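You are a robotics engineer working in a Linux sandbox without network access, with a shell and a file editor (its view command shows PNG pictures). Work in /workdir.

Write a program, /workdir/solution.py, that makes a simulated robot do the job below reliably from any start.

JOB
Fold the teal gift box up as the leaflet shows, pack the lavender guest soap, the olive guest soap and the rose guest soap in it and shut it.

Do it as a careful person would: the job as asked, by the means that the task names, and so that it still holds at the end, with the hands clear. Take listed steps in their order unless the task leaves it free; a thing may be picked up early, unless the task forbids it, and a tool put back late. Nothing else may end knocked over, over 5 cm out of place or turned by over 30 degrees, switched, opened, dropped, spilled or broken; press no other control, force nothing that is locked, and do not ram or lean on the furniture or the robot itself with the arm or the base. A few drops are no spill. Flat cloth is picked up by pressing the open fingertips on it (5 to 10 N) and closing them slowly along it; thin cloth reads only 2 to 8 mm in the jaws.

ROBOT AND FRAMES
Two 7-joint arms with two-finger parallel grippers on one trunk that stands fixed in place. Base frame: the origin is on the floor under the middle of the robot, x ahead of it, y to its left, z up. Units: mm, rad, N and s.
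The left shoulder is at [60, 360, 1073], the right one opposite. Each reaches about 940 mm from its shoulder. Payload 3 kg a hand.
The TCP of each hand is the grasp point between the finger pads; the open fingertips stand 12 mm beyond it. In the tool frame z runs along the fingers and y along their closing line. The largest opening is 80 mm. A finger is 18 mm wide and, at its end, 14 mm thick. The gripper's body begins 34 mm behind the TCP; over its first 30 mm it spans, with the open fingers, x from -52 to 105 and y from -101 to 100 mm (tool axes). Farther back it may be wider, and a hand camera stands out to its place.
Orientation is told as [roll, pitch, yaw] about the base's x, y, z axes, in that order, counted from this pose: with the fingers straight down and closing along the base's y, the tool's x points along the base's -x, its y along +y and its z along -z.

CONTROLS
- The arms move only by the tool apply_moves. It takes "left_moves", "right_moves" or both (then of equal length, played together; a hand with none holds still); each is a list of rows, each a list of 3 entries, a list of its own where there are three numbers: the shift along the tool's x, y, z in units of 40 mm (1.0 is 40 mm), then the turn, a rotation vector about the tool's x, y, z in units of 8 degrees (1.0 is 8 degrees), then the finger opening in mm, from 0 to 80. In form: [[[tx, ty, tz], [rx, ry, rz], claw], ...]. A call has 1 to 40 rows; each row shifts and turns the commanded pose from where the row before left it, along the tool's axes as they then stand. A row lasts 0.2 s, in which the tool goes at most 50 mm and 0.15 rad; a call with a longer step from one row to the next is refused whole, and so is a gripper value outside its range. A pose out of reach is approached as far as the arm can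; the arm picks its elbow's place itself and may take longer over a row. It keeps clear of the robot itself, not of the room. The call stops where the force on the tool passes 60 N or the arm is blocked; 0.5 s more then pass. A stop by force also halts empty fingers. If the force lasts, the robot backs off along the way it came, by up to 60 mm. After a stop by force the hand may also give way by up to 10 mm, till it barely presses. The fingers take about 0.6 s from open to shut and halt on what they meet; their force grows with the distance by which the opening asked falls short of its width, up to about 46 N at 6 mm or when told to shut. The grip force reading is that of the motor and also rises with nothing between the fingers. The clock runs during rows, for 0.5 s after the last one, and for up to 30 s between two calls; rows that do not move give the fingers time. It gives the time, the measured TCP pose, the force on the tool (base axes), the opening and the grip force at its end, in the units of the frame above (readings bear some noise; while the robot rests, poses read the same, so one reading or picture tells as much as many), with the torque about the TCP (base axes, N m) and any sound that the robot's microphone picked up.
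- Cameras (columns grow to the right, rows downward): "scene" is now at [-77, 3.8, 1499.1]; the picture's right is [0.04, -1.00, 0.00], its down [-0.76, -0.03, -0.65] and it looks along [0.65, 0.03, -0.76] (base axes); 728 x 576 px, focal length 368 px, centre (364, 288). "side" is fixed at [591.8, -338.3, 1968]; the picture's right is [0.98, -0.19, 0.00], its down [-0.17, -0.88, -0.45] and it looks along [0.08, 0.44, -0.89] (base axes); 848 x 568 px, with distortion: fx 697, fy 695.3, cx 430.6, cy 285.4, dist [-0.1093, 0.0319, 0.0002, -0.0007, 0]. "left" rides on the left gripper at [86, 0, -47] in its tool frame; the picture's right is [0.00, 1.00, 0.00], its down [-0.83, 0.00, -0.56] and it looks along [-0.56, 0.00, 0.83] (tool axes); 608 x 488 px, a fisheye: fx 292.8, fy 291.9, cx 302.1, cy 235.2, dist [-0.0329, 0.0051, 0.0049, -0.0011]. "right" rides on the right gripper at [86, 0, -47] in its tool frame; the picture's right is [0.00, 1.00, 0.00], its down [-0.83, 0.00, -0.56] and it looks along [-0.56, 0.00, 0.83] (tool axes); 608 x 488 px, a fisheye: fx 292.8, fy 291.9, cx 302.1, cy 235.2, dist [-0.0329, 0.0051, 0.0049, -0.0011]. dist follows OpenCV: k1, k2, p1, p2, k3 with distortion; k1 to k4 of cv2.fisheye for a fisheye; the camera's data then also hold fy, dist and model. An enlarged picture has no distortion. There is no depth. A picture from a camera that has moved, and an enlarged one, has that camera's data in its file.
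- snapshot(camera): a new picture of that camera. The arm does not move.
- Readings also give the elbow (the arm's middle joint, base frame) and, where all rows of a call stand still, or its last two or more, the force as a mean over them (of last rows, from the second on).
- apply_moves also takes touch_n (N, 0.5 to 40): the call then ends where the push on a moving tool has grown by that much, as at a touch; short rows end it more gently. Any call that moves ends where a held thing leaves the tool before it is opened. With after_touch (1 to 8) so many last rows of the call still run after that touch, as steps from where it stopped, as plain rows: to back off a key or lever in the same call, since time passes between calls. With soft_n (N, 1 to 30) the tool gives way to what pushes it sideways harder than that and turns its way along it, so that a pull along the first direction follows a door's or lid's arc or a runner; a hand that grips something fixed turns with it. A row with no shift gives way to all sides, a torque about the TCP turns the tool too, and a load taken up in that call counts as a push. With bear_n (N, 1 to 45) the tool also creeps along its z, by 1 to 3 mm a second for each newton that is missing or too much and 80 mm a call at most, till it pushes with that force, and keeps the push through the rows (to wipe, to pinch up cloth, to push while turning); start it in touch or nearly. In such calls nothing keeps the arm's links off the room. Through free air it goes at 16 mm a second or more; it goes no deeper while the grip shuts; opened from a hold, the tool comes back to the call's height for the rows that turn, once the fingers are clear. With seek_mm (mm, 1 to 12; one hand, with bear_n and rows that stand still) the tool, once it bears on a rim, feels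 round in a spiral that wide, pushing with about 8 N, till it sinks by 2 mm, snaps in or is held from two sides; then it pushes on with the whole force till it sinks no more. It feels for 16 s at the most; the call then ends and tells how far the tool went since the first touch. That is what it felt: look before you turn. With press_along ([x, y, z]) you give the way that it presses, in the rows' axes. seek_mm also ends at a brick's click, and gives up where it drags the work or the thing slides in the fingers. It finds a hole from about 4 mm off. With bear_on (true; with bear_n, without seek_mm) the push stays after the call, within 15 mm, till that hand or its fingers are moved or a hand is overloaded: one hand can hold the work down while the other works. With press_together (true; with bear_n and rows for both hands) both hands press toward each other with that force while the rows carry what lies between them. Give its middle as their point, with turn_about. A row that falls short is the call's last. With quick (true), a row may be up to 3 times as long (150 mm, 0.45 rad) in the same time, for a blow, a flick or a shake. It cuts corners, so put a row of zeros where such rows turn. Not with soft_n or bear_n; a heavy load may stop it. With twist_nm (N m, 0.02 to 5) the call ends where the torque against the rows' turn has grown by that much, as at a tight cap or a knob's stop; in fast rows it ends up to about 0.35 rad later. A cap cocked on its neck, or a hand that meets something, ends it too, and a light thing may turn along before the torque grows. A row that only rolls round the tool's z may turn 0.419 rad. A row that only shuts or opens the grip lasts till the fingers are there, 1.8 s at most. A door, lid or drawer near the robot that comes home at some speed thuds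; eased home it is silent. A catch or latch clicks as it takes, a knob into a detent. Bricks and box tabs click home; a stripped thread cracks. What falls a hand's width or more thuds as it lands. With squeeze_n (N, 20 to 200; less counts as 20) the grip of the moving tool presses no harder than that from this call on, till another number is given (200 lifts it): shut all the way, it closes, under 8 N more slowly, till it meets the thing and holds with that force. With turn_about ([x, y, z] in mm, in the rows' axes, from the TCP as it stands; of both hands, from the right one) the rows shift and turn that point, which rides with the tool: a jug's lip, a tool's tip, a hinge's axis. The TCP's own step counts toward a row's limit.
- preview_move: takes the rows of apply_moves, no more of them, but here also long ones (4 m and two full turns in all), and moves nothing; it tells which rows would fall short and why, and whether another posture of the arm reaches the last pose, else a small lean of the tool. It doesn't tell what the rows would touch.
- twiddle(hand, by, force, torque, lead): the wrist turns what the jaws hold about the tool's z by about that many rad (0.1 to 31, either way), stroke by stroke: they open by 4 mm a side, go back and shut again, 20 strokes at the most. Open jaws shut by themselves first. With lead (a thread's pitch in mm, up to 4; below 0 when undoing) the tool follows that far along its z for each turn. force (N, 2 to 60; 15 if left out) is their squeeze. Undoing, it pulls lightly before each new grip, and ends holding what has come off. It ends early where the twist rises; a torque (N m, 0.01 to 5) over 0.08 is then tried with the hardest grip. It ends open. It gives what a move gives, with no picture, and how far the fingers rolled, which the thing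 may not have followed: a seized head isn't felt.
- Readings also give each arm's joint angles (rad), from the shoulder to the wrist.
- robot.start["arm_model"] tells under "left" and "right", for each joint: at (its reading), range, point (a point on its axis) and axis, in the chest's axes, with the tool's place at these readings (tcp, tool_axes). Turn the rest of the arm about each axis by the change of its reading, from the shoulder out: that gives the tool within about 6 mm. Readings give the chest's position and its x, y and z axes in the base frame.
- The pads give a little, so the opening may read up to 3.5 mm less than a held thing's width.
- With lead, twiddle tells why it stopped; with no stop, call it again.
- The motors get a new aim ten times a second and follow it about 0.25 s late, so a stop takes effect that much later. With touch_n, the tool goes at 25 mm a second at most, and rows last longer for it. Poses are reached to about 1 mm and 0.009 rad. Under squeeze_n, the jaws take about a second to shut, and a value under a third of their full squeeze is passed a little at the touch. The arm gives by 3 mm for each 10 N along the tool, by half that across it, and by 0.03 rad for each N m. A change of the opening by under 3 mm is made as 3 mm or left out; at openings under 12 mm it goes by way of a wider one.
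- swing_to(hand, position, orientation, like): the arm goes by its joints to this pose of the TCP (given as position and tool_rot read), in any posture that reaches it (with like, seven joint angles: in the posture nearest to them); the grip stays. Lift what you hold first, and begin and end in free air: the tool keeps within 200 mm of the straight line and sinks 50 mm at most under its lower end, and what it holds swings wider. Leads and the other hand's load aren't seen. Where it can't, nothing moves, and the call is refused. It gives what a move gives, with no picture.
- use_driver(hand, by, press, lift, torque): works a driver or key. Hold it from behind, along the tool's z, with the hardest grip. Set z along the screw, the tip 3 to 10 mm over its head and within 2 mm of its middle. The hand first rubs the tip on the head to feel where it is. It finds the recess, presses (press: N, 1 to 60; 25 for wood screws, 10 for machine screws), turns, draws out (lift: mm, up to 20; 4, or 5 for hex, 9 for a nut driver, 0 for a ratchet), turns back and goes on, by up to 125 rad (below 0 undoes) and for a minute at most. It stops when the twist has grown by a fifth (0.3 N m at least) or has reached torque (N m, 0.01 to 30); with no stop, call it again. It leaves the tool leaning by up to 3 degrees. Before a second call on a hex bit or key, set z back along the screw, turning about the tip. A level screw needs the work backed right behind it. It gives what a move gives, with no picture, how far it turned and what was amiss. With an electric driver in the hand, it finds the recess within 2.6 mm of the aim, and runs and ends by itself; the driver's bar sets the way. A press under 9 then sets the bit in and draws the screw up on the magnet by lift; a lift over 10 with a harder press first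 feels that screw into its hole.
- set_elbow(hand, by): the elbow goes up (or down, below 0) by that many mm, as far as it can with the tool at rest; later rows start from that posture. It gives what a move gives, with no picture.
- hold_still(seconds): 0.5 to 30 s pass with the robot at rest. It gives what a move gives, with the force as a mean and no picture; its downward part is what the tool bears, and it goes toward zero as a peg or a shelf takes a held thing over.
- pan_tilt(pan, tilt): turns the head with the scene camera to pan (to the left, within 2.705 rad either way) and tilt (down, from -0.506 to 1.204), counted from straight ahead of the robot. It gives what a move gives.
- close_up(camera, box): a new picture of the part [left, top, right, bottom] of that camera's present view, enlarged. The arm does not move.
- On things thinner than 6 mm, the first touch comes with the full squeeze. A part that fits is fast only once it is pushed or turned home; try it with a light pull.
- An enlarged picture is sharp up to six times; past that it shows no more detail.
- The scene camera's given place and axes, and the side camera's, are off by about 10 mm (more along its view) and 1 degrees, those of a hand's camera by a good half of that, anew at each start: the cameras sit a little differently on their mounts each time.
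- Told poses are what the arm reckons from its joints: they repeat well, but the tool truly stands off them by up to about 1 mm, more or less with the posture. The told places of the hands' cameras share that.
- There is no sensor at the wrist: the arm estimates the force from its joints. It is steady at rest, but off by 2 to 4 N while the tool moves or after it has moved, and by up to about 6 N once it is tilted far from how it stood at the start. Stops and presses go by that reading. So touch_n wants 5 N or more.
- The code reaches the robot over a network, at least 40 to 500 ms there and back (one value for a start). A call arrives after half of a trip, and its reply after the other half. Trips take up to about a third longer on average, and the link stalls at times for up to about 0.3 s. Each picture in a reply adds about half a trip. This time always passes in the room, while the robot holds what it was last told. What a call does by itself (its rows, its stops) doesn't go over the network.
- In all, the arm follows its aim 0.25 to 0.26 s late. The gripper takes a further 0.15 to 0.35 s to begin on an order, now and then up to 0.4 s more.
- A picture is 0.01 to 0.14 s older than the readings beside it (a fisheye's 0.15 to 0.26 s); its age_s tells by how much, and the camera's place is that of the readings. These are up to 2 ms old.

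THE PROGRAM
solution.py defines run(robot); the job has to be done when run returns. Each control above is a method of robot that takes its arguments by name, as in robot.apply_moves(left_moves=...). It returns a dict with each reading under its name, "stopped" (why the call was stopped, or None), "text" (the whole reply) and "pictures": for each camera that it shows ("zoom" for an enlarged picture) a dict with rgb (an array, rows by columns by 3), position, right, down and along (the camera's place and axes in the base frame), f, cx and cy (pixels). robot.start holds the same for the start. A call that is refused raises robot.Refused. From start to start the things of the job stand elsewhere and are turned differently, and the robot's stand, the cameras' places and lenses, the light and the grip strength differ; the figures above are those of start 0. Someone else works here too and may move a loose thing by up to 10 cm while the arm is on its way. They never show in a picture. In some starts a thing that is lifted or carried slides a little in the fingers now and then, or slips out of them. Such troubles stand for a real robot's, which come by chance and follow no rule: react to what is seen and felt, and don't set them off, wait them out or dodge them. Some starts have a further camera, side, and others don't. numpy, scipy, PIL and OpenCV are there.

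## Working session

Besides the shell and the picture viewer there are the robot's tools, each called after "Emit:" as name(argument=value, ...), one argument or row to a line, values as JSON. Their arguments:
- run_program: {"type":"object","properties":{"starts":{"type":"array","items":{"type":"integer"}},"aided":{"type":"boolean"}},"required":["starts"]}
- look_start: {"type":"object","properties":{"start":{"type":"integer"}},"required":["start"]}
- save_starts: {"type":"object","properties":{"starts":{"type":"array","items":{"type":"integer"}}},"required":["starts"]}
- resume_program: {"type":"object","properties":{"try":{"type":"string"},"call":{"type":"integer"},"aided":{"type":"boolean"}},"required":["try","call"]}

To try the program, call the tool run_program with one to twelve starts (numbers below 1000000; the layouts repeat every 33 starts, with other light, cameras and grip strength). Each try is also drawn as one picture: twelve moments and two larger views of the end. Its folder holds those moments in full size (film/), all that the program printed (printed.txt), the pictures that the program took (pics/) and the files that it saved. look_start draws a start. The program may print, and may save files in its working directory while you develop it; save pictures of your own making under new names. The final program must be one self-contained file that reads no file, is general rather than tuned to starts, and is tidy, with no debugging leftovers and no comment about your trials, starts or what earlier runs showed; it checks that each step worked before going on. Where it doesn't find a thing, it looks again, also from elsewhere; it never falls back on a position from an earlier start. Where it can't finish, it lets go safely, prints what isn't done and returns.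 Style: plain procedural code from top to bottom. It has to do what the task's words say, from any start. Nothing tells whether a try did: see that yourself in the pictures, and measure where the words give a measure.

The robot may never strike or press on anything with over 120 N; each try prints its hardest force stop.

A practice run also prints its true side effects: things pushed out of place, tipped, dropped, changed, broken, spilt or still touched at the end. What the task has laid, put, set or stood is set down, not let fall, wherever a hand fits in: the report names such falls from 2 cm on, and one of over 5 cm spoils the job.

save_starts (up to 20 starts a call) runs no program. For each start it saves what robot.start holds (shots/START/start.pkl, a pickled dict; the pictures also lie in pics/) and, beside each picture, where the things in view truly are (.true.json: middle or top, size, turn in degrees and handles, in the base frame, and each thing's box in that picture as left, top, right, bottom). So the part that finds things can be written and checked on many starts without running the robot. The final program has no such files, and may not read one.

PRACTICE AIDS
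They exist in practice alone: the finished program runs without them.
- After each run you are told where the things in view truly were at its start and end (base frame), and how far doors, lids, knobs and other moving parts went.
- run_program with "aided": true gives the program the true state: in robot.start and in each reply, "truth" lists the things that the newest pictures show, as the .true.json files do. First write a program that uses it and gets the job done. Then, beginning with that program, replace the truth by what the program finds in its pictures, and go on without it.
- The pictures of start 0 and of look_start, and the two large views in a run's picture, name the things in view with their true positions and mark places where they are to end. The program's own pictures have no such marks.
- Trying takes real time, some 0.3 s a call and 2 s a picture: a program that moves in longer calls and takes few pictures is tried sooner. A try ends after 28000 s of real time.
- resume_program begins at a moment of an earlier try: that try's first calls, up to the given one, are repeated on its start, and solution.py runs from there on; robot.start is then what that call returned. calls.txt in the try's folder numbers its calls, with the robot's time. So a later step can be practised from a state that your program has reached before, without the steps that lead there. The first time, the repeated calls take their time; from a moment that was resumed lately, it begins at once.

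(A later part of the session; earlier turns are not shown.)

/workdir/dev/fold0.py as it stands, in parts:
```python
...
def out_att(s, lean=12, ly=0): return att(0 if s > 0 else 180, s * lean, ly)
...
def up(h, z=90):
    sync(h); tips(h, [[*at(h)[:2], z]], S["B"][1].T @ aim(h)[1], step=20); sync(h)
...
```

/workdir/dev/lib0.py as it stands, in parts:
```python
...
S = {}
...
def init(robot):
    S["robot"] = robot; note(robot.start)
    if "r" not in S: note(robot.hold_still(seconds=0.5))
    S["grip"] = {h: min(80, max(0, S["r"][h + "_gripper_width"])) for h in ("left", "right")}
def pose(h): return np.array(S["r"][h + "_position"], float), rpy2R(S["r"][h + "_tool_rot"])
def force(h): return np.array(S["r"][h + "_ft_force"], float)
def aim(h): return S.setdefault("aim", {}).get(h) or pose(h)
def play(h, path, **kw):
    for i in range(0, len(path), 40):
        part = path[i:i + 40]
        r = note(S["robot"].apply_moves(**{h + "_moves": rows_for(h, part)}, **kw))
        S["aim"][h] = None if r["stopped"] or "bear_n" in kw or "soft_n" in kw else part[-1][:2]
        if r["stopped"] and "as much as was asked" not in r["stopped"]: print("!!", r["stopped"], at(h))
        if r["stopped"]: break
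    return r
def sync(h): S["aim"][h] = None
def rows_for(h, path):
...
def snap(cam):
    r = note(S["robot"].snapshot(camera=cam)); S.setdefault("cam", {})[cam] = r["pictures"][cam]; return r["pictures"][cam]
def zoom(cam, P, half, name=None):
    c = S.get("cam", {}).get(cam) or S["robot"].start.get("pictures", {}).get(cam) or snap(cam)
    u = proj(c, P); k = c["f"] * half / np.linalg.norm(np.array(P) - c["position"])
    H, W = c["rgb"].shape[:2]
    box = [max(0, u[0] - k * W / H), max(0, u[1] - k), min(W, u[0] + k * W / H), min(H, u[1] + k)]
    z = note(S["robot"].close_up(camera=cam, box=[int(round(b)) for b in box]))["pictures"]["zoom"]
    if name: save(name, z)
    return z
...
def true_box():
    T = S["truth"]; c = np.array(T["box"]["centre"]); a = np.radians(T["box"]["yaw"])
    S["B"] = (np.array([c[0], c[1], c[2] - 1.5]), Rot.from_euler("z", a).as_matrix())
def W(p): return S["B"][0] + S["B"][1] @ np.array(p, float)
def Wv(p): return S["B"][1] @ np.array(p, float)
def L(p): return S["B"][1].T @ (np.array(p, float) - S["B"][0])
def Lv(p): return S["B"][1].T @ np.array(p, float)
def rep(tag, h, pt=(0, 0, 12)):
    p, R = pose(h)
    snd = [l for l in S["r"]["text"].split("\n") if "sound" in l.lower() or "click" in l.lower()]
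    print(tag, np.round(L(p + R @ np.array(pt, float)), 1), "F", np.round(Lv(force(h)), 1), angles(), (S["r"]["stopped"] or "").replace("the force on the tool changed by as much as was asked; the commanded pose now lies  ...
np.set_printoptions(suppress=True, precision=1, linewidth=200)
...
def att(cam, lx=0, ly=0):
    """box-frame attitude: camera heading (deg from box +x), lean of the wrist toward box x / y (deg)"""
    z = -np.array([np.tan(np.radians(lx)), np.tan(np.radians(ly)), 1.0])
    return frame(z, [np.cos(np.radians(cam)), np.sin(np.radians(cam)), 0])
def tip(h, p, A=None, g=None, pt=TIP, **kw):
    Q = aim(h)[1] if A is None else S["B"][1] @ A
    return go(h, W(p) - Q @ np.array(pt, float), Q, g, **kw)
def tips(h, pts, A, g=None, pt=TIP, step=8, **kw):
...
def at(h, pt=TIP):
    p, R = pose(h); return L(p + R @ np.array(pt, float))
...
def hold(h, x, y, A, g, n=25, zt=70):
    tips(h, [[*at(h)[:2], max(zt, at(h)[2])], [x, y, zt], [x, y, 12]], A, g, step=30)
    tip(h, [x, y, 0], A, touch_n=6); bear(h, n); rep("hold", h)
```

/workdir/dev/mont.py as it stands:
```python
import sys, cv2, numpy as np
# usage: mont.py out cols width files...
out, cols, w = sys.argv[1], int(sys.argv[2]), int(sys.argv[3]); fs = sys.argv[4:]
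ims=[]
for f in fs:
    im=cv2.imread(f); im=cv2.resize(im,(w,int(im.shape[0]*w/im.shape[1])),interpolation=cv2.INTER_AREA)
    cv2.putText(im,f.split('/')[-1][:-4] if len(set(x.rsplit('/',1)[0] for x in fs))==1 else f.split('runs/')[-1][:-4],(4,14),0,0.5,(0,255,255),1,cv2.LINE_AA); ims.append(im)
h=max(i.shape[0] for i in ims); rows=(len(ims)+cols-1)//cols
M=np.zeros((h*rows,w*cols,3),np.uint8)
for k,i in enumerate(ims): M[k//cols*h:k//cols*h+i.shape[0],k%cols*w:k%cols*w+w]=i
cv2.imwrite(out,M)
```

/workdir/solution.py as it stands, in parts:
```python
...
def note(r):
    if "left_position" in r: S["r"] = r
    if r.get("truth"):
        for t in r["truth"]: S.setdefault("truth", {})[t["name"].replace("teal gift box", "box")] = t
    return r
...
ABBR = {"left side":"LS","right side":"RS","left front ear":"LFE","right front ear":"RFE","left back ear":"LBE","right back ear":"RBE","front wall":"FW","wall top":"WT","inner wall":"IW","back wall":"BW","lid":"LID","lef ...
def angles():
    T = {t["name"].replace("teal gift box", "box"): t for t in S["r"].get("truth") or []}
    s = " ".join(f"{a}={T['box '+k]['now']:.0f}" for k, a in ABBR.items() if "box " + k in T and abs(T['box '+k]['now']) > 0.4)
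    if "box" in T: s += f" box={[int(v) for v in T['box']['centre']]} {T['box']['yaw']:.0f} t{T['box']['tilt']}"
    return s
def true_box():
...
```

```bash
cd /workdir; cat runs/013_start3/calls.txt | cut -c1-150 | awk 'NR%1==0' | tail -45; ls runs/013_start3 runs/013_start3/film; ls start0/pics; python3 dev/mont.py pics/a.png 2 700 runs/013_start3/z1.png start0/pics/000_scene.png
```

```text
59 175.3 s hold_still
60 177.9 s apply_moves
61 179.7 s apply_moves
62 182.0 s apply_moves
63 184.9 s apply_moves
64 188.7 s apply_moves
65 190.3 s apply_moves
66 192.6 s apply_moves
67 194.6 s apply_moves
68 196.5 s apply_moves
69 198.5 s apply_moves
70 200.8 s apply_moves
71 202.9 s apply_moves
72 203.3 s close_up
73 206.9 s apply_moves
74 208.6 s apply_moves
75 210.5 s apply_moves
76 213.8 s apply_moves
77 217.0 s apply_moves
78 218.5 s apply_moves
79 220.7 s apply_moves
80 227.1 s apply_moves
81 229.0 s apply_moves
82 231.2 s apply_moves
83 236.9 s apply_moves
84 239.9 s apply_moves
85 241.6 s apply_moves
86 243.3 s apply_moves
87 245.0 s apply_moves
88 246.8 s apply_moves
89 248.8 s apply_moves
90 249.2 s close_up
91 251.2 s apply_moves
92 252.7 s apply_moves
93 254.3 s apply_moves
94 256.3 s apply_moves
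95 259.2 s apply_moves
96 261.1 s apply_moves
97 262.8 s apply_moves
98 264.6 s apply_moves
99 266.4 s apply_moves
100 268.2 s apply_moves
101 270.0 s apply_moves
102 272.4 s apply_moves
103 273.0 s close_up
runs/013_start3:
calls.txt
film
film.png
pics
printed.txt
solution.py
z1.pkl
z1.png
z2.pkl
z2.png
z3.pkl
z3.png

runs/013_start3/film:
00_0s.png
01_12s.png
02_39s.png
03_57s.png
04_78s.png
05_107s.png
06_130s.png
07_157s.png
08_185s.png
09_207s.png
10_245s.png
11_273s.png
000_left.json
000_left.png
000_right.json
000_right.png
000_scene.json
000_scene.png
000_side.json
000_side.png
```

View /workdir/pics/a.png

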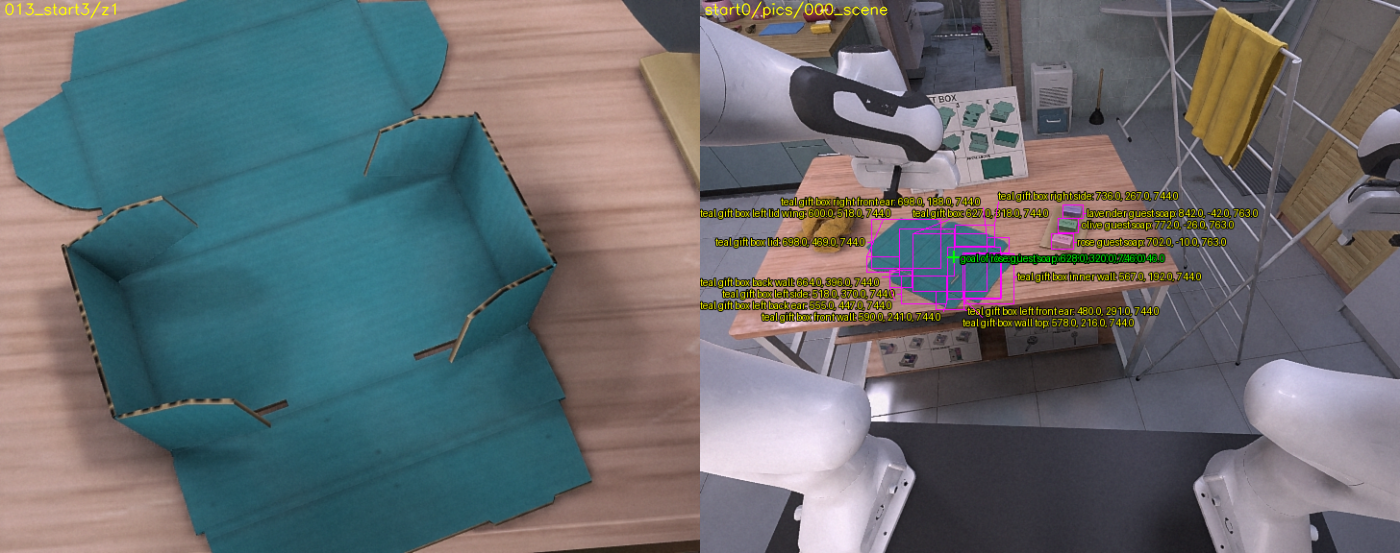

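```bash
cd /workdir/dev; python3 - <<'E'
s=open('lib0.py').read()
s=s.replace('''def aim(h): return S.setdefault("aim", {}).get(h) or pose(h)''','''def aim(h): return pose(h)
def log(*a):
    with open("log.txt", "a") as f: print(f"{S['r']['clock']:.0f}", *a, file=f)''')
s=s.replace('''        S["aim"][h] = None if r["stopped"] or "bear_n" in kw or "soft_n" in kw else part[-1][:2]
        if r["stopped"] and "as much as was asked" not in r["stopped"]: print("!!", r["stopped"], at(h))
''','''        if r["stopped"] and "as much as was asked" not in r["stopped"]: log("!!", r["stopped"], at(h))
        extra = [l for l in r["text"].split("\\n") if not l.startswith(("left_", "right_", "chest", "head", "clock"))]
        if extra and not r["stopped"]: log("  text:", extra)
        if not r["stopped"] and np.linalg.norm(pose(h)[0] - part[-1][0]) > 4: log("  short", Lv(pose(h)[0] - part[-1][0]))
''')
s=s.replace('''def sync(h): S["aim"][h] = None''','def sync(h): pass')
s=s.replace("    print(tag, np.round(L(","    log(tag, np.round(L(")
open('lib1.py','w').write(s)
E
cat > e7.py <<'E'
def drag(h, x, y, A, g, shift, turn, n=12):
    hold(h, x, y, A, g, n, 90)
    p, R = pose(h); Q = Rot.from_euler("z", turn, degrees=True).as_matrix()
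    c = W([0, 0, 0]); path = []
    N = int(max(np.linalg.norm(shift) / 10, abs(turn) / 5, 1)) + 1
    for k in range(1, N + 1):
        Q = Rot.from_euler("z", turn * k / N, degrees=True).as_matrix()
        path.append((c + Q @ (p - c) + np.array([*shift, 0]) * k / N, Q @ R, g))
    play(h, path, bear_n=n); rep("dragged", h); up(h); snap("scene"); true_box(); rep("after", h)
def front():
    hold("left", -8, 98, out_att(-1, 10), 80, 25, 100)
    h = "right"; A = att(0); sg = np.sign(A[1, 1]); E = (0, 13 * sg, 12); x = 54
    tips(h, [[x, -173, 90], [x, -173, 6]], A, 0, E, step=30)
    tip(h, [x, -173, -5], A, pt=E, touch_n=5, step=1)
    z0 = at(h, E)[2] + 0.7
    tips(h, [[x, -173, z0 + 1.5]], A, pt=E); tips(h, [[x, -170, z0]], A, pt=E)
    tip(h, [x, -159, z0], A, pt=E, touch_n=5, step=1); p0 = at(h, E); rep("edge", h, E)
    def P(t):
        a, c = np.radians(28 * t), np.radians(56 * t)
        return [x, p0[1] + 2 + 48 * (1 - np.cos(a)) + 53 * (1 - np.cos(a + c)), z0 + 48 * np.sin(a) + 53 * np.sin(a + c)]
    for ts in ((0, 0, *np.arange(0.03, 0.31, 0.03)), np.arange(0.35, 0.61, 0.05), np.arange(0.65, 0.81, 0.05), np.arange(0.85, 1.01, 0.05)):
        tips(h, [P(t) for t in ts], A, pt=E, step=3); rep(" arc", h, E)
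    tips(h, [[x, -180, at(h, E)[2] - 20]], A, pt=E); rep(" off", h, E)
    A = att(0, 10); x = 66
    tips(h, [[x, -175, 6]], A, pt=E)
    for q in (-160, 6), (-140, 25), (-110, 55), (-85, 75):
        tips(h, [[x, *q]], A, 0, E, step=5, touch_n=15); rep("A", h, E)
    g = 38; tips(h, [[x, -104, 75]], A, 0, E); E = (0, (g / 2 + 13) * sg, 12)
    for q in (-85, 75), (-60, 84), (-40, 82), (-25, 70), (-20, 52):
        tips(h, [[x, *q]], A, g, E, step=5, touch_n=15); rep("B", h, E)
    zoom("scene", W([0, -50, 30]), 120, "z2")
    for z in (42, 28, 14):
        tips(h, [[x, -20, z]], A, g, E, step=5, touch_n=25); rep("C", h, E)
    up("left"); tip("left", [-200, 50, 150])
    for g, y in ((28, -53), (18, -55), (12, -57), (0, -58)):
        tips(h, [[x, y, 14]] * 4, A, g); rep(f"pinch {S['r'][h + '_gripper_width']} {S['r'][h + '_grasp_force']}", h)
    tips(h, [[x, y, 14]], A, 30); up(h); tip(h, [200, -100, 150]); rep("end", h)
    zoom("scene", W([0, 0, 30]), 120, "z3")
def run(robot):
    init(robot); snap("scene"); true_box(); log(S["truth"]["box lid"], S["truth"]["box inner wall"], S["truth"]["box"])
    drag("left", 0, 0, att(180), 80, Wv([0, 50, 0])[:2], -10)
    front()
E
cat lib1.py fold0.py e7.py > ../solution.py
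```

```text
(no output)
```

Emit:
resume_program(
  try="013_start3",
  call=72,
  aided=true,
)

```text
start 3: the program crashed; ended at 204 s after 1 calls; force stops 0; side effects: none; picture: runs/014_start3/film.png
truly, at the start (base frame, mm): teal gift box middle [502.0, -53.0, 750.0], turned -85.0 degrees; lavender guest soap middle [589.0, -343.0, 769.0], turned 93.0 degrees; teal gift box inside top [504.0, -53.0, 751.0], turned -85.0 degrees; olive guest soap middle [517.0, -342.0, 769.0], turned 90.0 degrees; rose guest soap middle [445.0, -341.0, 769.0], turned 87.0 degrees; soap drying board middle [517.0, -342.0, 753.0], turned 90.0 degrees; hand towel middle [384.0, -671.0, 1181.0], its own corners [[267.0, -643.0, 1053.0], [495.0, -712.0, 1055.0], [499.0, -689.0, 1063.0], [273.0, -633.0, 1064.0]], 6% lying open; teal gift box front wall middle [417.0, -60.0, 750.0], turned to -0.0 degrees (shut 90.0, open 0.0); teal gift box wall top middle [389.0, -62.0, 750.0], turned to -0.0 degrees (shut 90.0, open 0.0); teal gift box left side middle [493.0, 67.0, 750.0], turned to 0.0 degrees (shut 90.0, open 0.0); teal gift box back wall middle [588.0, -46.0, 750.0], turned to -0.0 degrees (shut 90.0, open 0.0); teal gift box left front ear middle [405.0, 60.0, 750.0], turned to -0.0 degrees (shut 90.0, open 0.0); teal gift box inner wall middle [363.0, -64.0, 750.0], turned to -0.0 degrees (shut 90.0, open 0.0); teal gift box left back ear middle [577.0, 74.0, 750.0], turned to 0.0 degrees (shut 90.0, open 0.0); teal gift box right side middle [512.0, -173.0, 750.0], turned to 0.0 degrees (shut 90.0, open 0.0); teal gift box right front ear middle [425.0, -180.0, 750.0], turned to -0.0 degrees (shut 90.0, open 0.0)
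truly, at the end (base frame, mm): teal gift box middle [507.0, -55.0, 750.0], turned -86.0 degrees; lavender guest soap middle [589.0, -343.0, 769.0], turned 93.0 degrees; teal gift box inside top [509.0, -55.0, 751.0], turned -86.0 degrees; olive guest soap middle [517.0, -342.0, 769.0], turned 90.0 degrees; rose guest soap middle [445.0, -341.0, 769.0], turned 87.0 degrees; teal gift box left side middle [499.0, 51.0, 772.0], turned to 66.4 degrees (shut 90.0, open 0.0); teal gift box left back ear middle [560.0, 30.0, 783.0], turned to 89.1 degrees (shut 90.0, open 0.0); teal gift box right front ear middle [444.0, -141.0, 783.0], turned to 67.1 degrees (shut 90.0, open 0.0); teal gift box left front ear middle [432.0, 21.0, 783.0], turned to 66.9 degrees (shut 90.0, open 0.0); teal gift box left lid wing middle [668.0, 67.0, 750.0], turned to 0.0 degrees (shut 90.0, open 0.0); soap drying board middle [517.0, -342.0, 753.0], turned 90.0 degrees; teal gift box right side middle [515.0, -161.0, 772.0], turned to 66.4 degrees (shut 90.0, open 0.0); teal gift box inner wall middle [368.0, -66.0, 750.0], turned to -0.0 degrees (shut 90.0, open 0.0); teal gift box wall top middle [394.0, -64.0, 750.0], turned to -0.0 degrees (shut 90.0, open 0.0); teal gift box back wall middle [593.0, -49.0, 750.0], turned to -0.0 degrees (shut 90.0, open 0.0); teal gift box front wall middle [422.0, -62.0, 750.0], turned to 0.0 degrees (shut 90.0, open 0.0)
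truly, parts that move: teal gift box front wall turns from 90 (shut) to 0 (open) degrees: -0 at the start, -0 to -0 on the way, 0 at the end; teal gift box wall top turns from 90 (shut) to 0 (open) degrees: -0 at the start, -0 to -0 on the way, -0 at the end; teal gift box left side turns from 90 (shut) to 0 (open) degrees: 0 at the start, 0 to 129.3 on the way, 66.4 at the end; teal gift box back wall turns from 90 (shut) to 0 (open) degrees: -0 at the start, -0 to -0 on the way, -0 at the end; teal gift box left front ear turns from 90 (shut) to 0 (open) degrees: -0 at the start, -0 to 128.8 on the way, 66.9 at the end; teal gift box inner wall turns from 90 (shut) to 0 (open) degrees: -0 at the start, -0 to -0 on the way, -0 at the end; teal gift box left back ear turns from 90 (shut) to 0 (open) degrees: 0 at the start, 0 to 151.5 on the way, 89.1 at the end; teal gift box right side turns from 90 (shut) to 0 (open) degrees: 0 at the start, 0 to 130.2 on the way, 66.4 at the end
Traceback (most recent call last):
  File "solution.py", line 247, in run
    init(robot); snap("scene"); true_box(); log(S["truth"]["box lid"], S["truth"]["box inner wall"], S["truth"]["box"])
                                                ~~~~~~~~~~^^^^^^^^^^^
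KeyError: 'box lid'
```

```bash
cd /workdir/dev; sed -i 's/log(S\["truth"\]\["box lid"\], /log(/' e7.py; cat lib1.py fold0.py e7.py > ../solution.py
```

```text
(no output)
```

Emit:
resume_program(
  try="013_start3",
  call=72,
  aided=true,
)

```text
start 3: the program ran to its end; ended at 299 s after 45 calls; force stops 0; side effects: none; picture: runs/015_start3/film.png
truly, at the start (base frame, mm): teal gift box middle [502.0, -53.0, 750.0], turned -85.0 degrees; lavender guest soap middle [589.0, -343.0, 769.0], turned 93.0 degrees; teal gift box inside top [504.0, -53.0, 751.0], turned -85.0 degrees; olive guest soap middle [517.0, -342.0, 769.0], turned 90.0 degrees; rose guest soap middle [445.0, -341.0, 769.0], turned 87.0 degrees; soap drying board middle [517.0, -342.0, 753.0], turned 90.0 degrees; hand towel middle [384.0, -671.0, 1181.0], its own corners [[267.0, -643.0, 1053.0], [495.0, -712.0, 1055.0], [499.0, -689.0, 1063.0], [273.0, -633.0, 1064.0]], 6% lying open; teal gift box front wall middle [417.0, -60.0, 750.0], turned to -0.0 degrees (shut 90.0, open 0.0); teal gift box wall top middle [389.0, -62.0, 750.0], turned to -0.0 degrees (shut 90.0, open 0.0); teal gift box left side middle [493.0, 67.0, 750.0], turned to 0.0 degrees (shut 90.0, open 0.0); teal gift box back wall middle [588.0, -46.0, 750.0], turned to -0.0 degrees (shut 90.0, open 0.0); teal gift box left front ear middle [405.0, 60.0, 750.0], turned to -0.0 degrees (shut 90.0, open 0.0); teal gift box inner wall middle [363.0, -64.0, 750.0], turned to -0.0 degrees (shut 90.0, open 0.0); teal gift box left back ear middle [577.0, 74.0, 750.0], turned to 0.0 degrees (shut 90.0, open 0.0); teal gift box right side middle [512.0, -173.0, 750.0], turned to 0.0 degrees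 (shut 90.0, open 0.0); teal gift box right front ear middle [425.0, -180.0, 750.0], turned to -0.0 degrees (shut 90.0, open 0.0)
truly, at the end (base frame, mm): teal gift box middle [541.0, -55.0, 750.0], turned -92.0 degrees; lavender guest soap middle [589.0, -343.0, 769.0], turned 93.0 degrees; teal gift box inside top [543.0, -55.0, 751.0], turned -92.0 degrees; olive guest soap middle [517.0, -342.0, 769.0], turned 90.0 degrees; rose guest soap middle [445.0, -341.0, 769.0], turned 87.0 degrees; teal gift box left side middle [545.0, 42.0, 774.0], turned to 88.4 degrees (shut 90.0, open 0.0); teal gift box left back ear middle [602.0, 13.0, 775.0], turned to 88.6 degrees (shut 90.0, open 0.0); teal gift box right front ear middle [480.0, -120.0, 775.0], turned to 89.6 degrees (shut 90.0, open 0.0); teal gift box right side middle [538.0, -152.0, 774.0], turned to 88.4 degrees (shut 90.0, open 0.0); soap drying board middle [517.0, -342.0, 753.0], turned 90.0 degrees; teal gift box left front ear middle [485.0, 15.0, 775.0], turned to 89.6 degrees (shut 90.0, open 0.0); teal gift box left lid wing middle [714.0, 49.0, 750.0], turned to 0.1 degrees (shut 90.0, open 0.0); teal gift box wall top middle [483.0, -53.0, 799.0], turned to 69.9 degrees (shut 90.0, open 0.0); teal gift box right back ear middle [596.0, -127.0, 775.0], turned to 91.3 degrees (shut 90.0, open 0.0); teal gift box inner wall middle [486.0, -53.0, 777.0], turned to 108.4 degrees (shut 90.0, open 0.0); teal gift box front wall middle [479.0, -52.0, 774.0], turned to 89.7 degrees (shut 90.0, open 0.0)
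truly, parts that move: teal gift box front wall turns from 90 (shut) to 0 (open) degrees: -0 at the start, -0 to 90.3 on the way, 89.7 at the end; teal gift box wall top turns from 90 (shut) to 0 (open) degrees: -0 at the start, -0 to 93.9 on the way, 69.9 at the end; teal gift box left side turns from 90 (shut) to 0 (open) degrees: 0 at the start, 0 to 90.6 on the way, 88.4 at the end; teal gift box back wall turns from 90 (shut) to 0 (open) degrees: -0 at the start, -0 to 1.3 on the way, -0 at the end; teal gift box left front ear turns from 90 (shut) to 0 (open) degrees: -0 at the start, -0 to 89.9 on the way, 89.6 at the end; teal gift box inner wall turns from 90 (shut) to 0 (open) degrees: -0 at the start, -1.4 to 108.4 on the way, 108.4 at the end; teal gift box left back ear turns from 90 (shut) to 0 (open) degrees: 0 at the start, 0 to 89.1 on the way, 88.6 at the end; teal gift box right side turns from 90 (shut) to 0 (open) degrees: 0 at the start, 0 to 90.5 on the way, 88.4 at the end
```

```bash
cd /workdir; d=$(ls -d runs/* | tail -1); cut -c1-330 $d/log.txt; python3 dev/mont.py pics/a.png 2 600 $d/z*.png
```

```text
203 {'name': 'teal gift box inner wall', 'centre': [368.0, -66.0, 750.0], 'handles': [[352.0, -67.0, 750.0]], 'moves': 'turns', 'axis': [-0.08, 1.0, 0.0], 'pivot': [391.0, -64.0, 750.0], 'now': -0.0, 'shut_open': [90.0, 0.0]} {'name': 'teal gift box', 'centre': [507.0, -55.0, 750.0], 'size': [193.0, 123.0, 3.0], 'yaw': -86.0, 't
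208   text: ["left joints allow a turn about the tool's z of: [3.491, -3.491]"]
212 hold [0.3 0.6 3.4] F [-2.7 -0.7 11. ] LS=66 RS=66 LFE=67 RFE=67 LBE=89 RBE=92 box=[508, -55, 750] -86 t0 
214   text: ["left joints allow a turn about the tool's z of: [3.316, -3.491]"]
214 dragged [ 1.9 49.3  3.4] F [ 2.2 -5.2 10.6] LS=66 RS=66 LFE=67 RFE=67 LBE=89 RBE=92 box=[541, -54, 750] -92 t0 
216   text: ["left joints allow a turn about the tool's z of: [3.316, -3.491]"]
216   short [-2.2  0.8 -5.4]
216 after [-3.3 15.8 84.6] F [ 0.1 -0.2 -0.5] LS=66 RS=66 LFE=67 RFE=67 LBE=89 RBE=92 box=[541, -54, 750] -92 t0 
219   text: ["left joints allow a turn about the tool's z of: [3.142, -3.491]"]
223 hold [-7.5 99.5  4.5] F [-3.6 -7.1 24.3] LS=66 RS=66 LFE=67 LBE=89 RBE=92 box=[542, -54, 750] -92 t0 
226   text: ["right joints allow a turn about the tool's z of: [3.665, -3.665]"]
230   text: ["right joints allow a turn about the tool's z of: [3.665, -3.665]"]
231   text: ["right joints allow a turn about the tool's z of: [3.665, -3.665]"]
234 edge [  54.5 -163.8    2.2] F [-2.1 -3.5 -1. ] LS=66 RFE=71 LBE=89 RBE=92 box=[543, -55, 750] -91 t0 stopped in row 10 (right hand): touch
239   text: ["right joints allow a turn about the tool's z of: [3.665, -3.665]"]
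239  arc [  53.7 -158.    29.1] F [ 0.6 -7.5  0. ] LS=66 RFE=67 LBE=89 RBE=92 FW=9 WT=7 IW=6 box=[544, -55, 750] -92 t0 
243   text: ["right joints allow a turn about the tool's z of: [3.665, -3.665]"]
243  arc [  54.  -140.9   56.5] F [-1.  -8.4  1.1] LS=66 RFE=67 LBE=89 RBE=92 FW=16 WT=21 IW=14 box=[544, -56, 750] -91 t0 
245   text: ["right joints allow a turn about the tool's z of: [2.967, -3.491]"]
245  arc [  54.4 -123.3   68.5] F [-0.7 -4.3 -0.5] LS=66 RFE=67 LBE=89 RBE=92 FW=1 WT=10 IW=-1 box=[544, -56, 750] -91 t0 
248   text: ["right joints allow a turn about the tool's z of: [1.92, -0.349]"]
248  arc [  53.1 -108.9   76.7] F [-0.5 -4.8 -0.4] LS=66 RFE=67 LBE=89 RBE=92 FW=1 WT=10 IW=-1 box=[544, -56, 750] -91 t0 
250   text: ["right joints allow a turn about the tool's z of: [2.793, -3.665]"]
250  off [  54.1 -179.8   56.6] F [-0.7 -0.1 -0.3] LS=66 RFE=67 LBE=89 RBE=92 FW=1 WT=10 IW=-1 box=[544, -56, 750] -91 t0 
253   text: ["right joints allow a turn about the tool's z of: [4.014, -3.665]"]
255   text: ["right joints allow a turn about the tool's z of: [4.014, -3.665]"]
255 A [  66.5 -161.2    6.6] F [-1.6 -6.6  0.6] LS=66 RFE=67 LBE=89 RBE=92 FW=1 WT=10 IW=-1 box=[544, -56, 750] -91 t0 
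257 A [  67.  -154.6   16.8] F [-2.1 -6.7  2.8] LS=66 RFE=67 LBE=89 RBE=92 FW=2 WT=15 IW=3 box=[548, -55, 750] -91 t0 stopped in row 6 (right hand): touch
259 A [  67.1 -148.    29.8] F [-0.4 -9.2  2.5] LS=66 RFE=67 LBE=89 RBE=92 FW=2 WT=26 IW=9 box=[548, -55, 750] -91 t0 stopped in row 6 (right hand): touch
263   text: ["right joints allow a turn about the tool's z of: [1.92, -2.269]"]
263 A [ 65.8 -82.9  75. ] F [-2.4 -5.9  0.4] LS=66 RS=66 RFE=67 LBE=89 RBE=92 FW=28 WT=68 IW=11 BW=1 box=[548, -55, 751] -91 t1 
265   text: ["right joints allow a turn about the tool's z of: [3.316, -3.491]"]
266   text: ["right joints allow a turn about the tool's z of: [3.316, -3.491]"]
266 B [ 66.  -85.2  75.2] F [ 1.1 -4.1  1.4] LS=66 RFE=67 LBE=89 RBE=92 FW=30 WT=67 IW=9 BW=0 box=[548, -55, 750] -91 t0 
268   text: ["right joints allow a turn about the tool's z of: [1.745, -0.698]"]
268 B [ 65.2 -59.9  83.2] F [-0.8 -5.5 -0.4] LS=66 RS=66 RFE=71 LBE=89 RBE=92 FW=50 WT=64 IW=9 BW=1 box=[548, -55, 751] -91 t1 
270   text: ["right joints allow a turn about the tool's z of: [1.396, -0.698]"]
270 B [ 66.2 -40.   82.4] F [-1.5 -5.1  0.8] LS=66 RS=66 RFE=84 LBE=89 RBE=92 FW=66 WT=62 IW=9 box=[547, -55, 750] -91 t0 
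272   text: ["right joints allow a turn about the tool's z of: [1.396, -0.698]"]
272 B [ 66.1 -23.2  72.4] F [-1.5 -3.2  7.6] LS=70 RS=70 RFE=101 LBE=89 RBE=92 FW=76 WT=67 IW=11 box=[547, -56, 750] -91 t0 
274   text: ["right joints allow a turn about the tool's z of: [1.396, -0.873]"]
274 B [ 65.7 -20.   52.1] F [-1.9 -4.   6.9] LS=90 RS=90 RFE=97 LBE=89 RBE=92 FW=73 WT=94 IW=13 box=[547, -56, 750] -91 t0 
276   text: ["right joints allow a turn about the tool's z of: [1.396, -3.316]"]
276   short [-0.   0.4  7.7]
276 C [ 66.  -19.4  50.2] F [ 1.  -6.7 28.8] LS=91 RS=90 RFE=98 LBE=89 RBE=92 FW=74 WT=88 IW=22 box=[547, -56, 750] -91 t0 
278 C [ 65.8 -15.5  45.4] F [-1.8  0.7  5.7] LS=89 RS=89 RFE=89 LBE=89 RBE=92 FW=78 WT=64 IW=56 box=[547, -55, 750] -91 t0 stopped in row 5 (right hand): touch
281   text: ["right joints allow a turn about the tool's z of: [3.84, -3.316]"]
281 C [ 66.7 -20.2  14.5] F [-3.3 -1.6  4.5] LS=89 RS=89 RFE=90 LBE=89 RBE=92 FW=89 WT=90 IW=70 box=[547, -55, 750] -91 t0 
283   text: ["left joints allow a turn about the tool's z of: [3.142, -3.491]"]
283   short [ -0.9  -5.  -15.6]
285   text: ["left joints allow a turn about the tool's z of: [2.967, -3.491]"]
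287   text: ["right joints allow a turn about the tool's z of: [3.84, -3.316]"]
287 pinch 26.9 2.5 [ 66.  -53.6  13.3] F [-2.6 -2.7  0. ] LS=89 RS=89 LFE=90 RFE=90 LBE=89 RBE=92 FW=88 WT=88 IW=69 box=[539, -56, 750] -93 t0 
288   text: ["right joints allow a turn about the tool's z of: [3.84, -3.316]"]
288 pinch 19.8 11.4 [ 65.4 -54.5  14.9] F [-2.9 -2.4  1.5] LS=89 RS=89 LFE=90 RFE=90 LBE=89 RBE=92 FW=89 WT=84 IW=80 BW=1 box=[541, -55, 751] -93 t1 
290   text: ["right joints allow a turn about the tool's z of: [3.84, -3.316]"]
290 pinch 15.7 23.1 [ 66.6 -56.3  15.2] F [-3.6 -2.   5. ] LS=88 RS=88 LFE=90 RFE=90 LBE=89 RBE=92 FW=90 WT=75 IW=94 BW=1 box=[540, -56, 751] -92 t1 
292   text: ["right joints allow a turn about the tool's z of: [3.84, -3.316]"]
292 pinch 9.2 38.1 [ 66.1 -58.7  13.5] F [-2.5 -3.9  8.2] LS=88 RS=88 LFE=90 RFE=90 LBE=89 RBE=91 FW=90 WT=72 IW=108 box=[542, -56, 750] -92 t0 
294   text: ["right joints allow a turn about the tool's z of: [3.84, -3.316]"]
296   text: ["right joints allow a turn about the tool's z of: [3.316, -3.316]"]
298   text: ["right joints allow a turn about the tool's z of: [3.491, -3.142]"]
298 end [199.3 -99.9 150.5] F [-2.  -3.2 -0.3] LS=88 RS=88 LFE=90 RFE=90 LBE=89 RBE=91 FW=90 WT=70 IW=108 box=[541, -55, 750] -92 t0 
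```

View /workdir/pics/a.png

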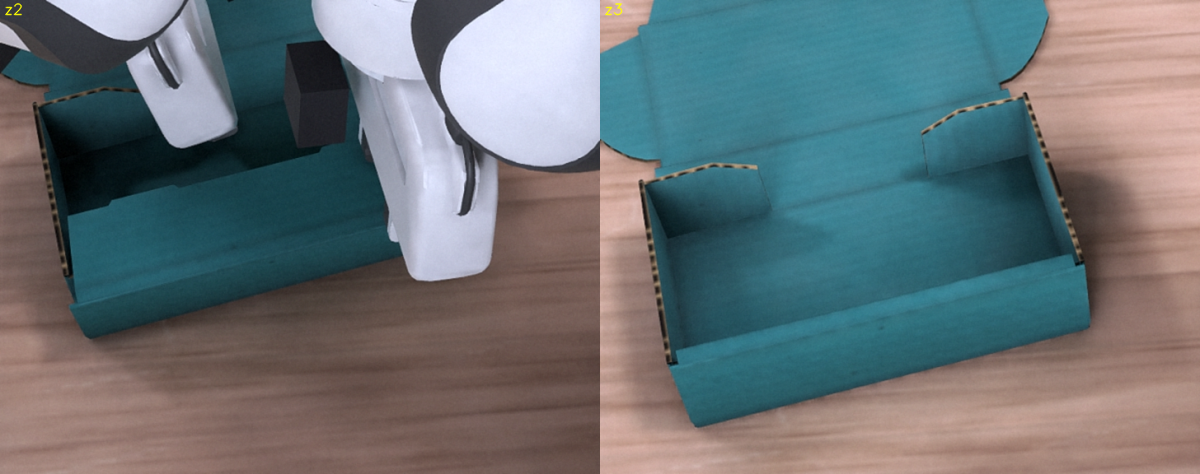

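```bash
cd /workdir/dev; tail -3 ../runs/015_start3/calls.txt; sed -i 's/if not l.startswith(("left_", "right_", "chest", "head", "clock"))/if not l.startswith(("left_", "right_", "chest", "head", "clock")) and "joints allow" not in l/' lib1.py
python3 - <<'E'
s=open('lib1.py').read()
s=s.replace('''    s = " ".join(f"{a}={T['box '+k]['now']:.0f}" for k, a in ABBR.items() if "box " + k in T and abs(T['box '+k]['now']) > 0.4)
    if "box" in T: s += f" box={[int(v) for v in T['box']['centre']]} {T['box']['yaw']:.0f} t{T['box']['tilt']}"
    return s''','''    now = {a: f"{T['box '+k]['now']:.0f}" for k, a in ABBR.items() if "box " + k in T}
    if "box" in T: now["box"] = f"{[int(v) for v in T['box']['centre']]} {T['box']['yaw']:.0f} t{T['box']['tilt']}"
    old = S.setdefault("shown", {}); s = " ".join(f"{a}={v}" for a, v in now.items() if old.get(a) != v); old.update(now)
    return s''')
open('lib1.py','w').write(s)
E
cat > fold1.py <<'E'
Z = np.array([0, 0, 1.0])
HAND = {-1: "left", 1: "right"}
def out_att(s, lean=12, ly=0): return att(0 if s > 0 else 180, s * lean, ly)
def wait(t): return note(S["robot"].hold_still(seconds=t))
def up(h, z=90): tips(h, [[*at(h)[:2], z]], S["B"][1].T @ aim(h)[1], step=20)
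def crease(h, A, hinge, n, rad, amax, t, name):
    n = np.array([*n, 0.0]); c = np.array([*hinge, 0.0]); e = c + rad * n
    E = (0, -13 * np.sign(A[:, 1] @ n), 12)
    tips(h, [e + 8 * n + 90 * Z, e + 8 * n + 6 * Z], A, 0, E, step=30)
    tip(h, e + 8 * n - 5 * Z, A, pt=E, touch_n=5, step=1)
    z0 = at(h, E)[2] + 0.7
    tips(h, [e + 8 * n + (z0 + 3) * Z], A, pt=E); tips(h, [e + 5 * n + z0 * Z], A, pt=E)
    tip(h, e - 6 * n + z0 * Z, A, pt=E, touch_n=5, step=1); p0 = at(h, E); rep(f"{name} z0 {z0:.1f} edge", h, E)
    tips(h, [[*(p0 - n * (rad * (1 - np.cos(a)) + 2))[:2], z0 + rad * np.sin(a)] for a in np.radians([0, 0, *np.arange(3, 46, 3)])], A, pt=E, step=2); rep(" arc", h, E)
    tips(h, [at(h, E) + 25 * n, e + 8 * n + 4 * Z], A, pt=E); rep(" off", h, E)
    P = lambda t, r, dz=0: c + n * (r * np.cos(t) + 1.5 * np.sin(t)) + Z * (1.5 + r * np.sin(t) - 1.5 * np.cos(t) - dz)
    pts = [P(t, rad, 9) for t in np.radians(np.arange(20, 61, 5))] + [P(np.radians(d), rad - 12) - n * np.interp(d, [130, 170], [0, 6]) for d in np.arange(70, amax + 1, 5)]
    tips(h, pts, A, pt=E, step=4, touch_n=20); rep(" over", h, E)
    wait(t); up(h); rep(" rest", h)
E
cat > e8.py <<'E'
def run(robot):
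    init(robot); snap("scene"); true_box(); h = "right"; A = att(0)
    tips(h, [[54, -58, 100], [54, -58, 58]], A, 0, step=30); tip(h, [54, -58, 42], A, touch_n=20, step=1); rep("press top", h); print(S["r"]["text"])
    up(h, 70); rep("rel", h)
    tips(h, [[0, -58, 70], [0, -58, 30]], A, 40); tips(h, [[0, -58, 30]], A, 0); rep(f"grip {S['r']['right_gripper_width']}", h)
    tips(h, [[-50, -135, 30]], A, 0); rep("pulled", h); tips(h, [at(h)], A, 40); up(h); tip(h, [200, 0, 150]); snap("scene"); true_box()
    hold("left", -65, 170, out_att(-1), 50, 25, 100)
    crease("right", att(270), (92, 182), (1, 0), 40, 170, 5, "RW"); snap("right")
    crease("right", att(0, 6), (40, 222.7), (0, 1), 40, 170, 5, "FL")
    up("left"); tip("left", [-200, 180, 100], att(270), 0)
    hold("right", 65, 170, out_att(1), 50, 25, 100); snap("left")
    crease("left", att(270), (-92, 182), (-1, 0), 40, 170, 5, "LW")
    up("right"); tip("right", [250, 50, 150]); tip("left", [-250, 50, 150])
    zoom("scene", W([0, 160, 20]), 110, "z1"); rep("end", h)
E
cat lib1.py fold1.py e8.py > ../solution.py
```

```text
115 296.2 s apply_moves
116 298.1 s apply_moves
117 298.6 s close_up
```

Emit:
resume_program(
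  try="015_start3",
  call=117,
  aided=true,
)

```text
start 3: the program ran to its end; ended at 462 s after 55 calls; force stops 0; side effects: none; picture: runs/016_start3/film.png
truly, at the start (base frame, mm): teal gift box middle [502.0, -53.0, 750.0], turned -85.0 degrees; lavender guest soap middle [589.0, -343.0, 769.0], turned 93.0 degrees; teal gift box inside top [504.0, -53.0, 751.0], turned -85.0 degrees; olive guest soap middle [517.0, -342.0, 769.0], turned 90.0 degrees; rose guest soap middle [445.0, -341.0, 769.0], turned 87.0 degrees; soap drying board middle [517.0, -342.0, 753.0], turned 90.0 degrees; hand towel middle [384.0, -671.0, 1181.0], its own corners [[267.0, -643.0, 1053.0], [495.0, -712.0, 1055.0], [499.0, -689.0, 1063.0], [273.0, -633.0, 1064.0]], 6% lying open; teal gift box front wall middle [417.0, -60.0, 750.0], turned to -0.0 degrees (shut 90.0, open 0.0); teal gift box wall top middle [389.0, -62.0, 750.0], turned to -0.0 degrees (shut 90.0, open 0.0); teal gift box left side middle [493.0, 67.0, 750.0], turned to 0.0 degrees (shut 90.0, open 0.0); teal gift box back wall middle [588.0, -46.0, 750.0], turned to -0.0 degrees (shut 90.0, open 0.0); teal gift box left front ear middle [405.0, 60.0, 750.0], turned to -0.0 degrees (shut 90.0, open 0.0); teal gift box inner wall middle [363.0, -64.0, 750.0], turned to -0.0 degrees (shut 90.0, open 0.0); teal gift box left back ear middle [577.0, 74.0, 750.0], turned to 0.0 degrees (shut 90.0, open 0.0); teal gift box right side middle [512.0, -173.0, 750.0], turned to 0.0 degrees (shut 90.0, open 0.0); teal gift box right front ear middle [425.0, -180.0, 750.0], turned to -0.0 degrees (shut 90.0, open 0.0)
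truly, at the end (base frame, mm): teal gift box middle [467.0, 0.0, 750.0], turned -93.0 degrees; lavender guest soap middle [589.0, -343.0, 769.0], turned 93.0 degrees; teal gift box inside top [469.0, -1.0, 751.0], turned -93.0 degrees; olive guest soap middle [517.0, -342.0, 769.0], turned 90.0 degrees; rose guest soap middle [445.0, -341.0, 769.0], turned 87.0 degrees; soap drying board middle [517.0, -342.0, 753.0], turned 90.0 degrees; teal gift box left side middle [473.0, 100.0, 774.0], turned to 80.1 degrees (shut 90.0, open 0.0); teal gift box right side middle [461.0, -101.0, 774.0], turned to 80.1 degrees (shut 90.0, open 0.0); teal gift box left back ear middle [530.0, 70.0, 778.0], turned to 88.5 degrees (shut 90.0, open 0.0); teal gift box right back ear middle [520.0, -78.0, 778.0], turned to 91.2 degrees (shut 90.0, open 0.0); teal gift box left front ear middle [407.0, 75.0, 778.0], turned to 79.0 degrees (shut 90.0, open 0.0); teal gift box right lid wing middle [631.0, -99.0, 767.0], turned to 99.6 degrees (shut 90.0, open 0.0); teal gift box left lid wing middle [641.0, 79.0, 767.0], turned to 99.6 degrees (shut 90.0, open 0.0); teal gift box right front ear middle [399.0, -69.0, 778.0], turned to 79.0 degrees (shut 90.0, open 0.0); teal gift box inner wall middle [397.0, 4.0, 802.0], turned to 61.0 degrees (shut 90.0, open 0.0); teal gift box back wall middle [553.0, -5.0, 750.0], turned to -0.1 degrees (shut 90.0, open 0.0)
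truly, parts that move: teal gift box front wall turns from 90 (shut) to 0 (open) degrees: -0 at the start, -0 to 90.3 on the way, 51.2 at the end; teal gift box wall top turns from 90 (shut) to 0 (open) degrees: -0 at the start, -0 to 93.9 on the way, 47.1 at the end; teal gift box left side turns from 90 (shut) to 0 (open) degrees: 0 at the start, 0 to 90.6 on the way, 80.1 at the end; teal gift box back wall turns from 90 (shut) to 0 (open) degrees: -0 at the start, -0.1 to 1.3 on the way, -0.1 at the end; teal gift box left front ear turns from 90 (shut) to 0 (open) degrees: -0 at the start, -0 to 89.9 on the way, 79 at the end; teal gift box inner wall turns from 90 (shut) to 0 (open) degrees: -0 at the start, -1.4 to 111.5 on the way, 61 at the end; teal gift box left back ear turns from 90 (shut) to 0 (open) degrees: 0 at the start, 0 to 89.1 on the way, 88.5 at the end; teal gift box right side turns from 90 (shut) to 0 (open) degrees: 0 at the start, 0 to 90.5 on the way, 80.1 at the end
clock: 305.9
left_position: [597.7, 145.8, 909.5]
left_tool_rot: [-0.002, -0.173, -1.606]
left_ft_force: [-0.8, 0.9, -0.5]
left_moment: [-0.19, -0.21, -0.12]
left_gripper_width: 79.8
left_grasp_force: 0.1
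left_joint angles: [-0.433, 0.414, 0.792, 2.147, -0.202, 0.66, -1.14]
left_elbow: [248.1, 382.1, 1339.1]
right_position: [482.1, -107.0, 813.7]
right_tool_rot: [0.0, 0.0, 1.538]
right_ft_force: [-3.0, 0.3, 4.5]
right_moment: [-0.04, -0.49, 0.12]
right_gripper_width: 0.0
right_grasp_force: 27.8
right_joint angles: [-0.321, 0.496, 0.778, 2.37, -0.733, 0.524, -0.482]
right_elbow: [270.1, -369.1, 1323.0]
right joints allow a turn about the tool's z of: [3.84, -3.491]
chest position: [-0.2, -0.1, 1073.2]
chest axes: [[1.0, 0.0, 0.0001], [0.0, 1.0, 0.0], [-0.0001, 0.0, 1.0]]
head pan, tilt: [-0.316, 0.878]
stopped in row 13 (right hand): the force on the tool changed by as much as was asked; the commanded pose now lies on the row's line, as far along as the tool got
```

```bash
cd /workdir; d=$(ls -d runs/* | tail -1); cut -c1-230 $d/log.txt; tail -1 $d/calls.txt; python3 dev/mont.py pics/a.png 1 600 $d/z*.png
```

```text
306 press top [ 54.  -57.   53.2] F [-0.2 -3.   4.5] LS=88 RS=88 LFE=90 RFE=90 LBE=89 RBE=91 FW=90 WT=70 IW=108 BW=-0 LW=0 box=[541, -55, 750] -92 t0 stopped in row 13 (right hand): touch
307 rel [ 54.6 -57.4  68.9] F [-0.9 -3.7 -0.1]  
312 grip 9.1 [ -0.2 -57.4  29.6] F [-3.6 -2.5  1.3] WT=69 IW=111 BW=0 box=[542, -55, 750] -92 t0 
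316 pulled [ -50.9 -135.3   29.9] F [-1.3 -2.4 -0.7] WT=68 IW=112 box=[466, -1, 750] -92 t0 
328 hold [-64.9 170.8   4.8] F [-2.4 -8.8 24.8] LS=81 RS=81 LFE=80 LBE=88 BW=-0 LID=0 RW=0 FL=0 box=[466, -2, 750] -92 t0 
341 RW z0 0.7 edge [133.2 182.4   1.3] F [-0.6 -0.5 -0.1]  stopped in row 8 (right hand): touch
348  arc [122.5 182.7  27.4] F [ 6.3 -2.  -1.4] LW=1 RW=42 
351  off [137.2 181.2   4.4] F [-1.3 -2.   1.3] RW=17 
358  over [ 60.2 183.3   9.6] F [ 4.6 -5.   7.5] RFE=80 RW=168 box=[466, -3, 750] -92 t0 
366  rest [ 71.  182.5  87.7] F [-3.  -1.5 -1.7] IW=61 RW=100 
379 FL z0 1.8 edge [ 39.6 263.6   2. ] F [-2.7 -1.6  0.6] LS=80 RS=80 FL=1 box=[466, -2, 750] -92 t0 stopped in row 8 (right hand): touch
387  arc [ 39.7 250.3  29.5] F [-1.8 -1.5  0.3] FL=0 box=[466, -1, 750] -93 t0 
389  off [ 40.2 270.3   4.4] F [-1.3 -2.2  0.6] LFE=79 
397  over [ 39.3 189.9   7.8] F [-1.4 -2.8  1.5]  
405  rest [ 40.  202.8  89.4] F [-2.1 -2.  -0.2]  
407   short [ -0.4  -1.6 -11.4]
417 hold [ 65.9 170.1   4.4] F [ 3.6 -8.9 24.3] RFE=79 
428 LW z0 1.2 edge [-130.4  181.7    1.4] F [-1.8 -0.2 -1.8]  stopped in row 12 (left hand): touch
436  arc [-119.5  181.6   28.7] F [-3.7  0.9  0.4] LW=43 box=[467, -1, 750] -93 t0 
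438  off [-136.9  181.8    3.9] F [ 0.1 -0.3  0.5] LW=18 
446  over [-60.3 182.6   9.2] F [-2.4 -1.1  1.5] LW=169 box=[467, 0, 750] -93 t0 
454  rest [-72.4 181.8  88.9] F [ 1.6 -1.5  0.1] LW=100 
456   short [ -0.   -1.5 -11.2]
461 end [248.7  49.9 150.1] F [-2.1 -2.1  0.4]  
172 461.1 s close_up
```

View /workdir/pics/a.png

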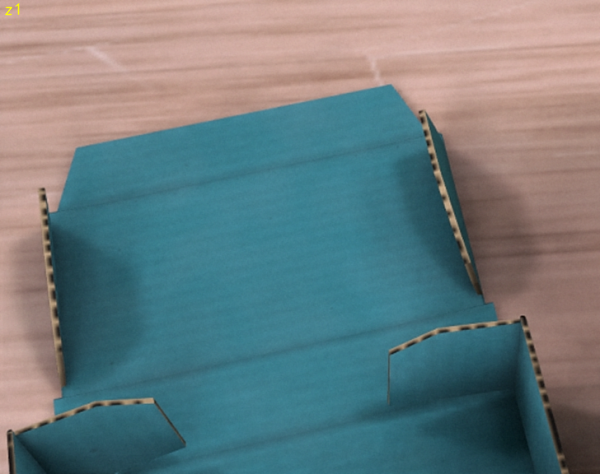

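```bash
cd /workdir/dev; grep -n " 28[0-9]\." ../runs/015_start3/calls.txt
cat > e9.py <<'E'
def run(robot):
    init(robot); snap("scene"); true_box(); h = "right"; A = att(0, 10); x = 66
    def st(t): rep(f"{t} {S['r'][h + '_gripper_width']} {S['r'][h + '_grasp_force']}", h)
    for g, y in ((28, -52), (18, -55), (14, -56), (9, -58)):
        tips(h, [[x, y, 14]] * 4, A, g, squeeze_n=20); st("pinch")
    for z in (11, 9, 8, 7):
        tips(h, [[x, y, z]], A, g, step=1, touch_n=25); st("down")
    print(S["r"]["text"][-300:])
    tips(h, [at(h)] * 4, A, 30); st("open"); up(h); tip(h, [200, -100, 150]); rep("end", h)
    zoom("scene", W([0, 0, 30]), 120, "z3"); rep("end", h)
E
cat lib1.py fold1.py e9.py > ../solution.py
```

```text
107:107 280.7 s apply_moves
108:108 282.6 s apply_moves
109:109 284.8 s apply_moves
110:110 286.7 s apply_moves
111:111 288.4 s apply_moves
```

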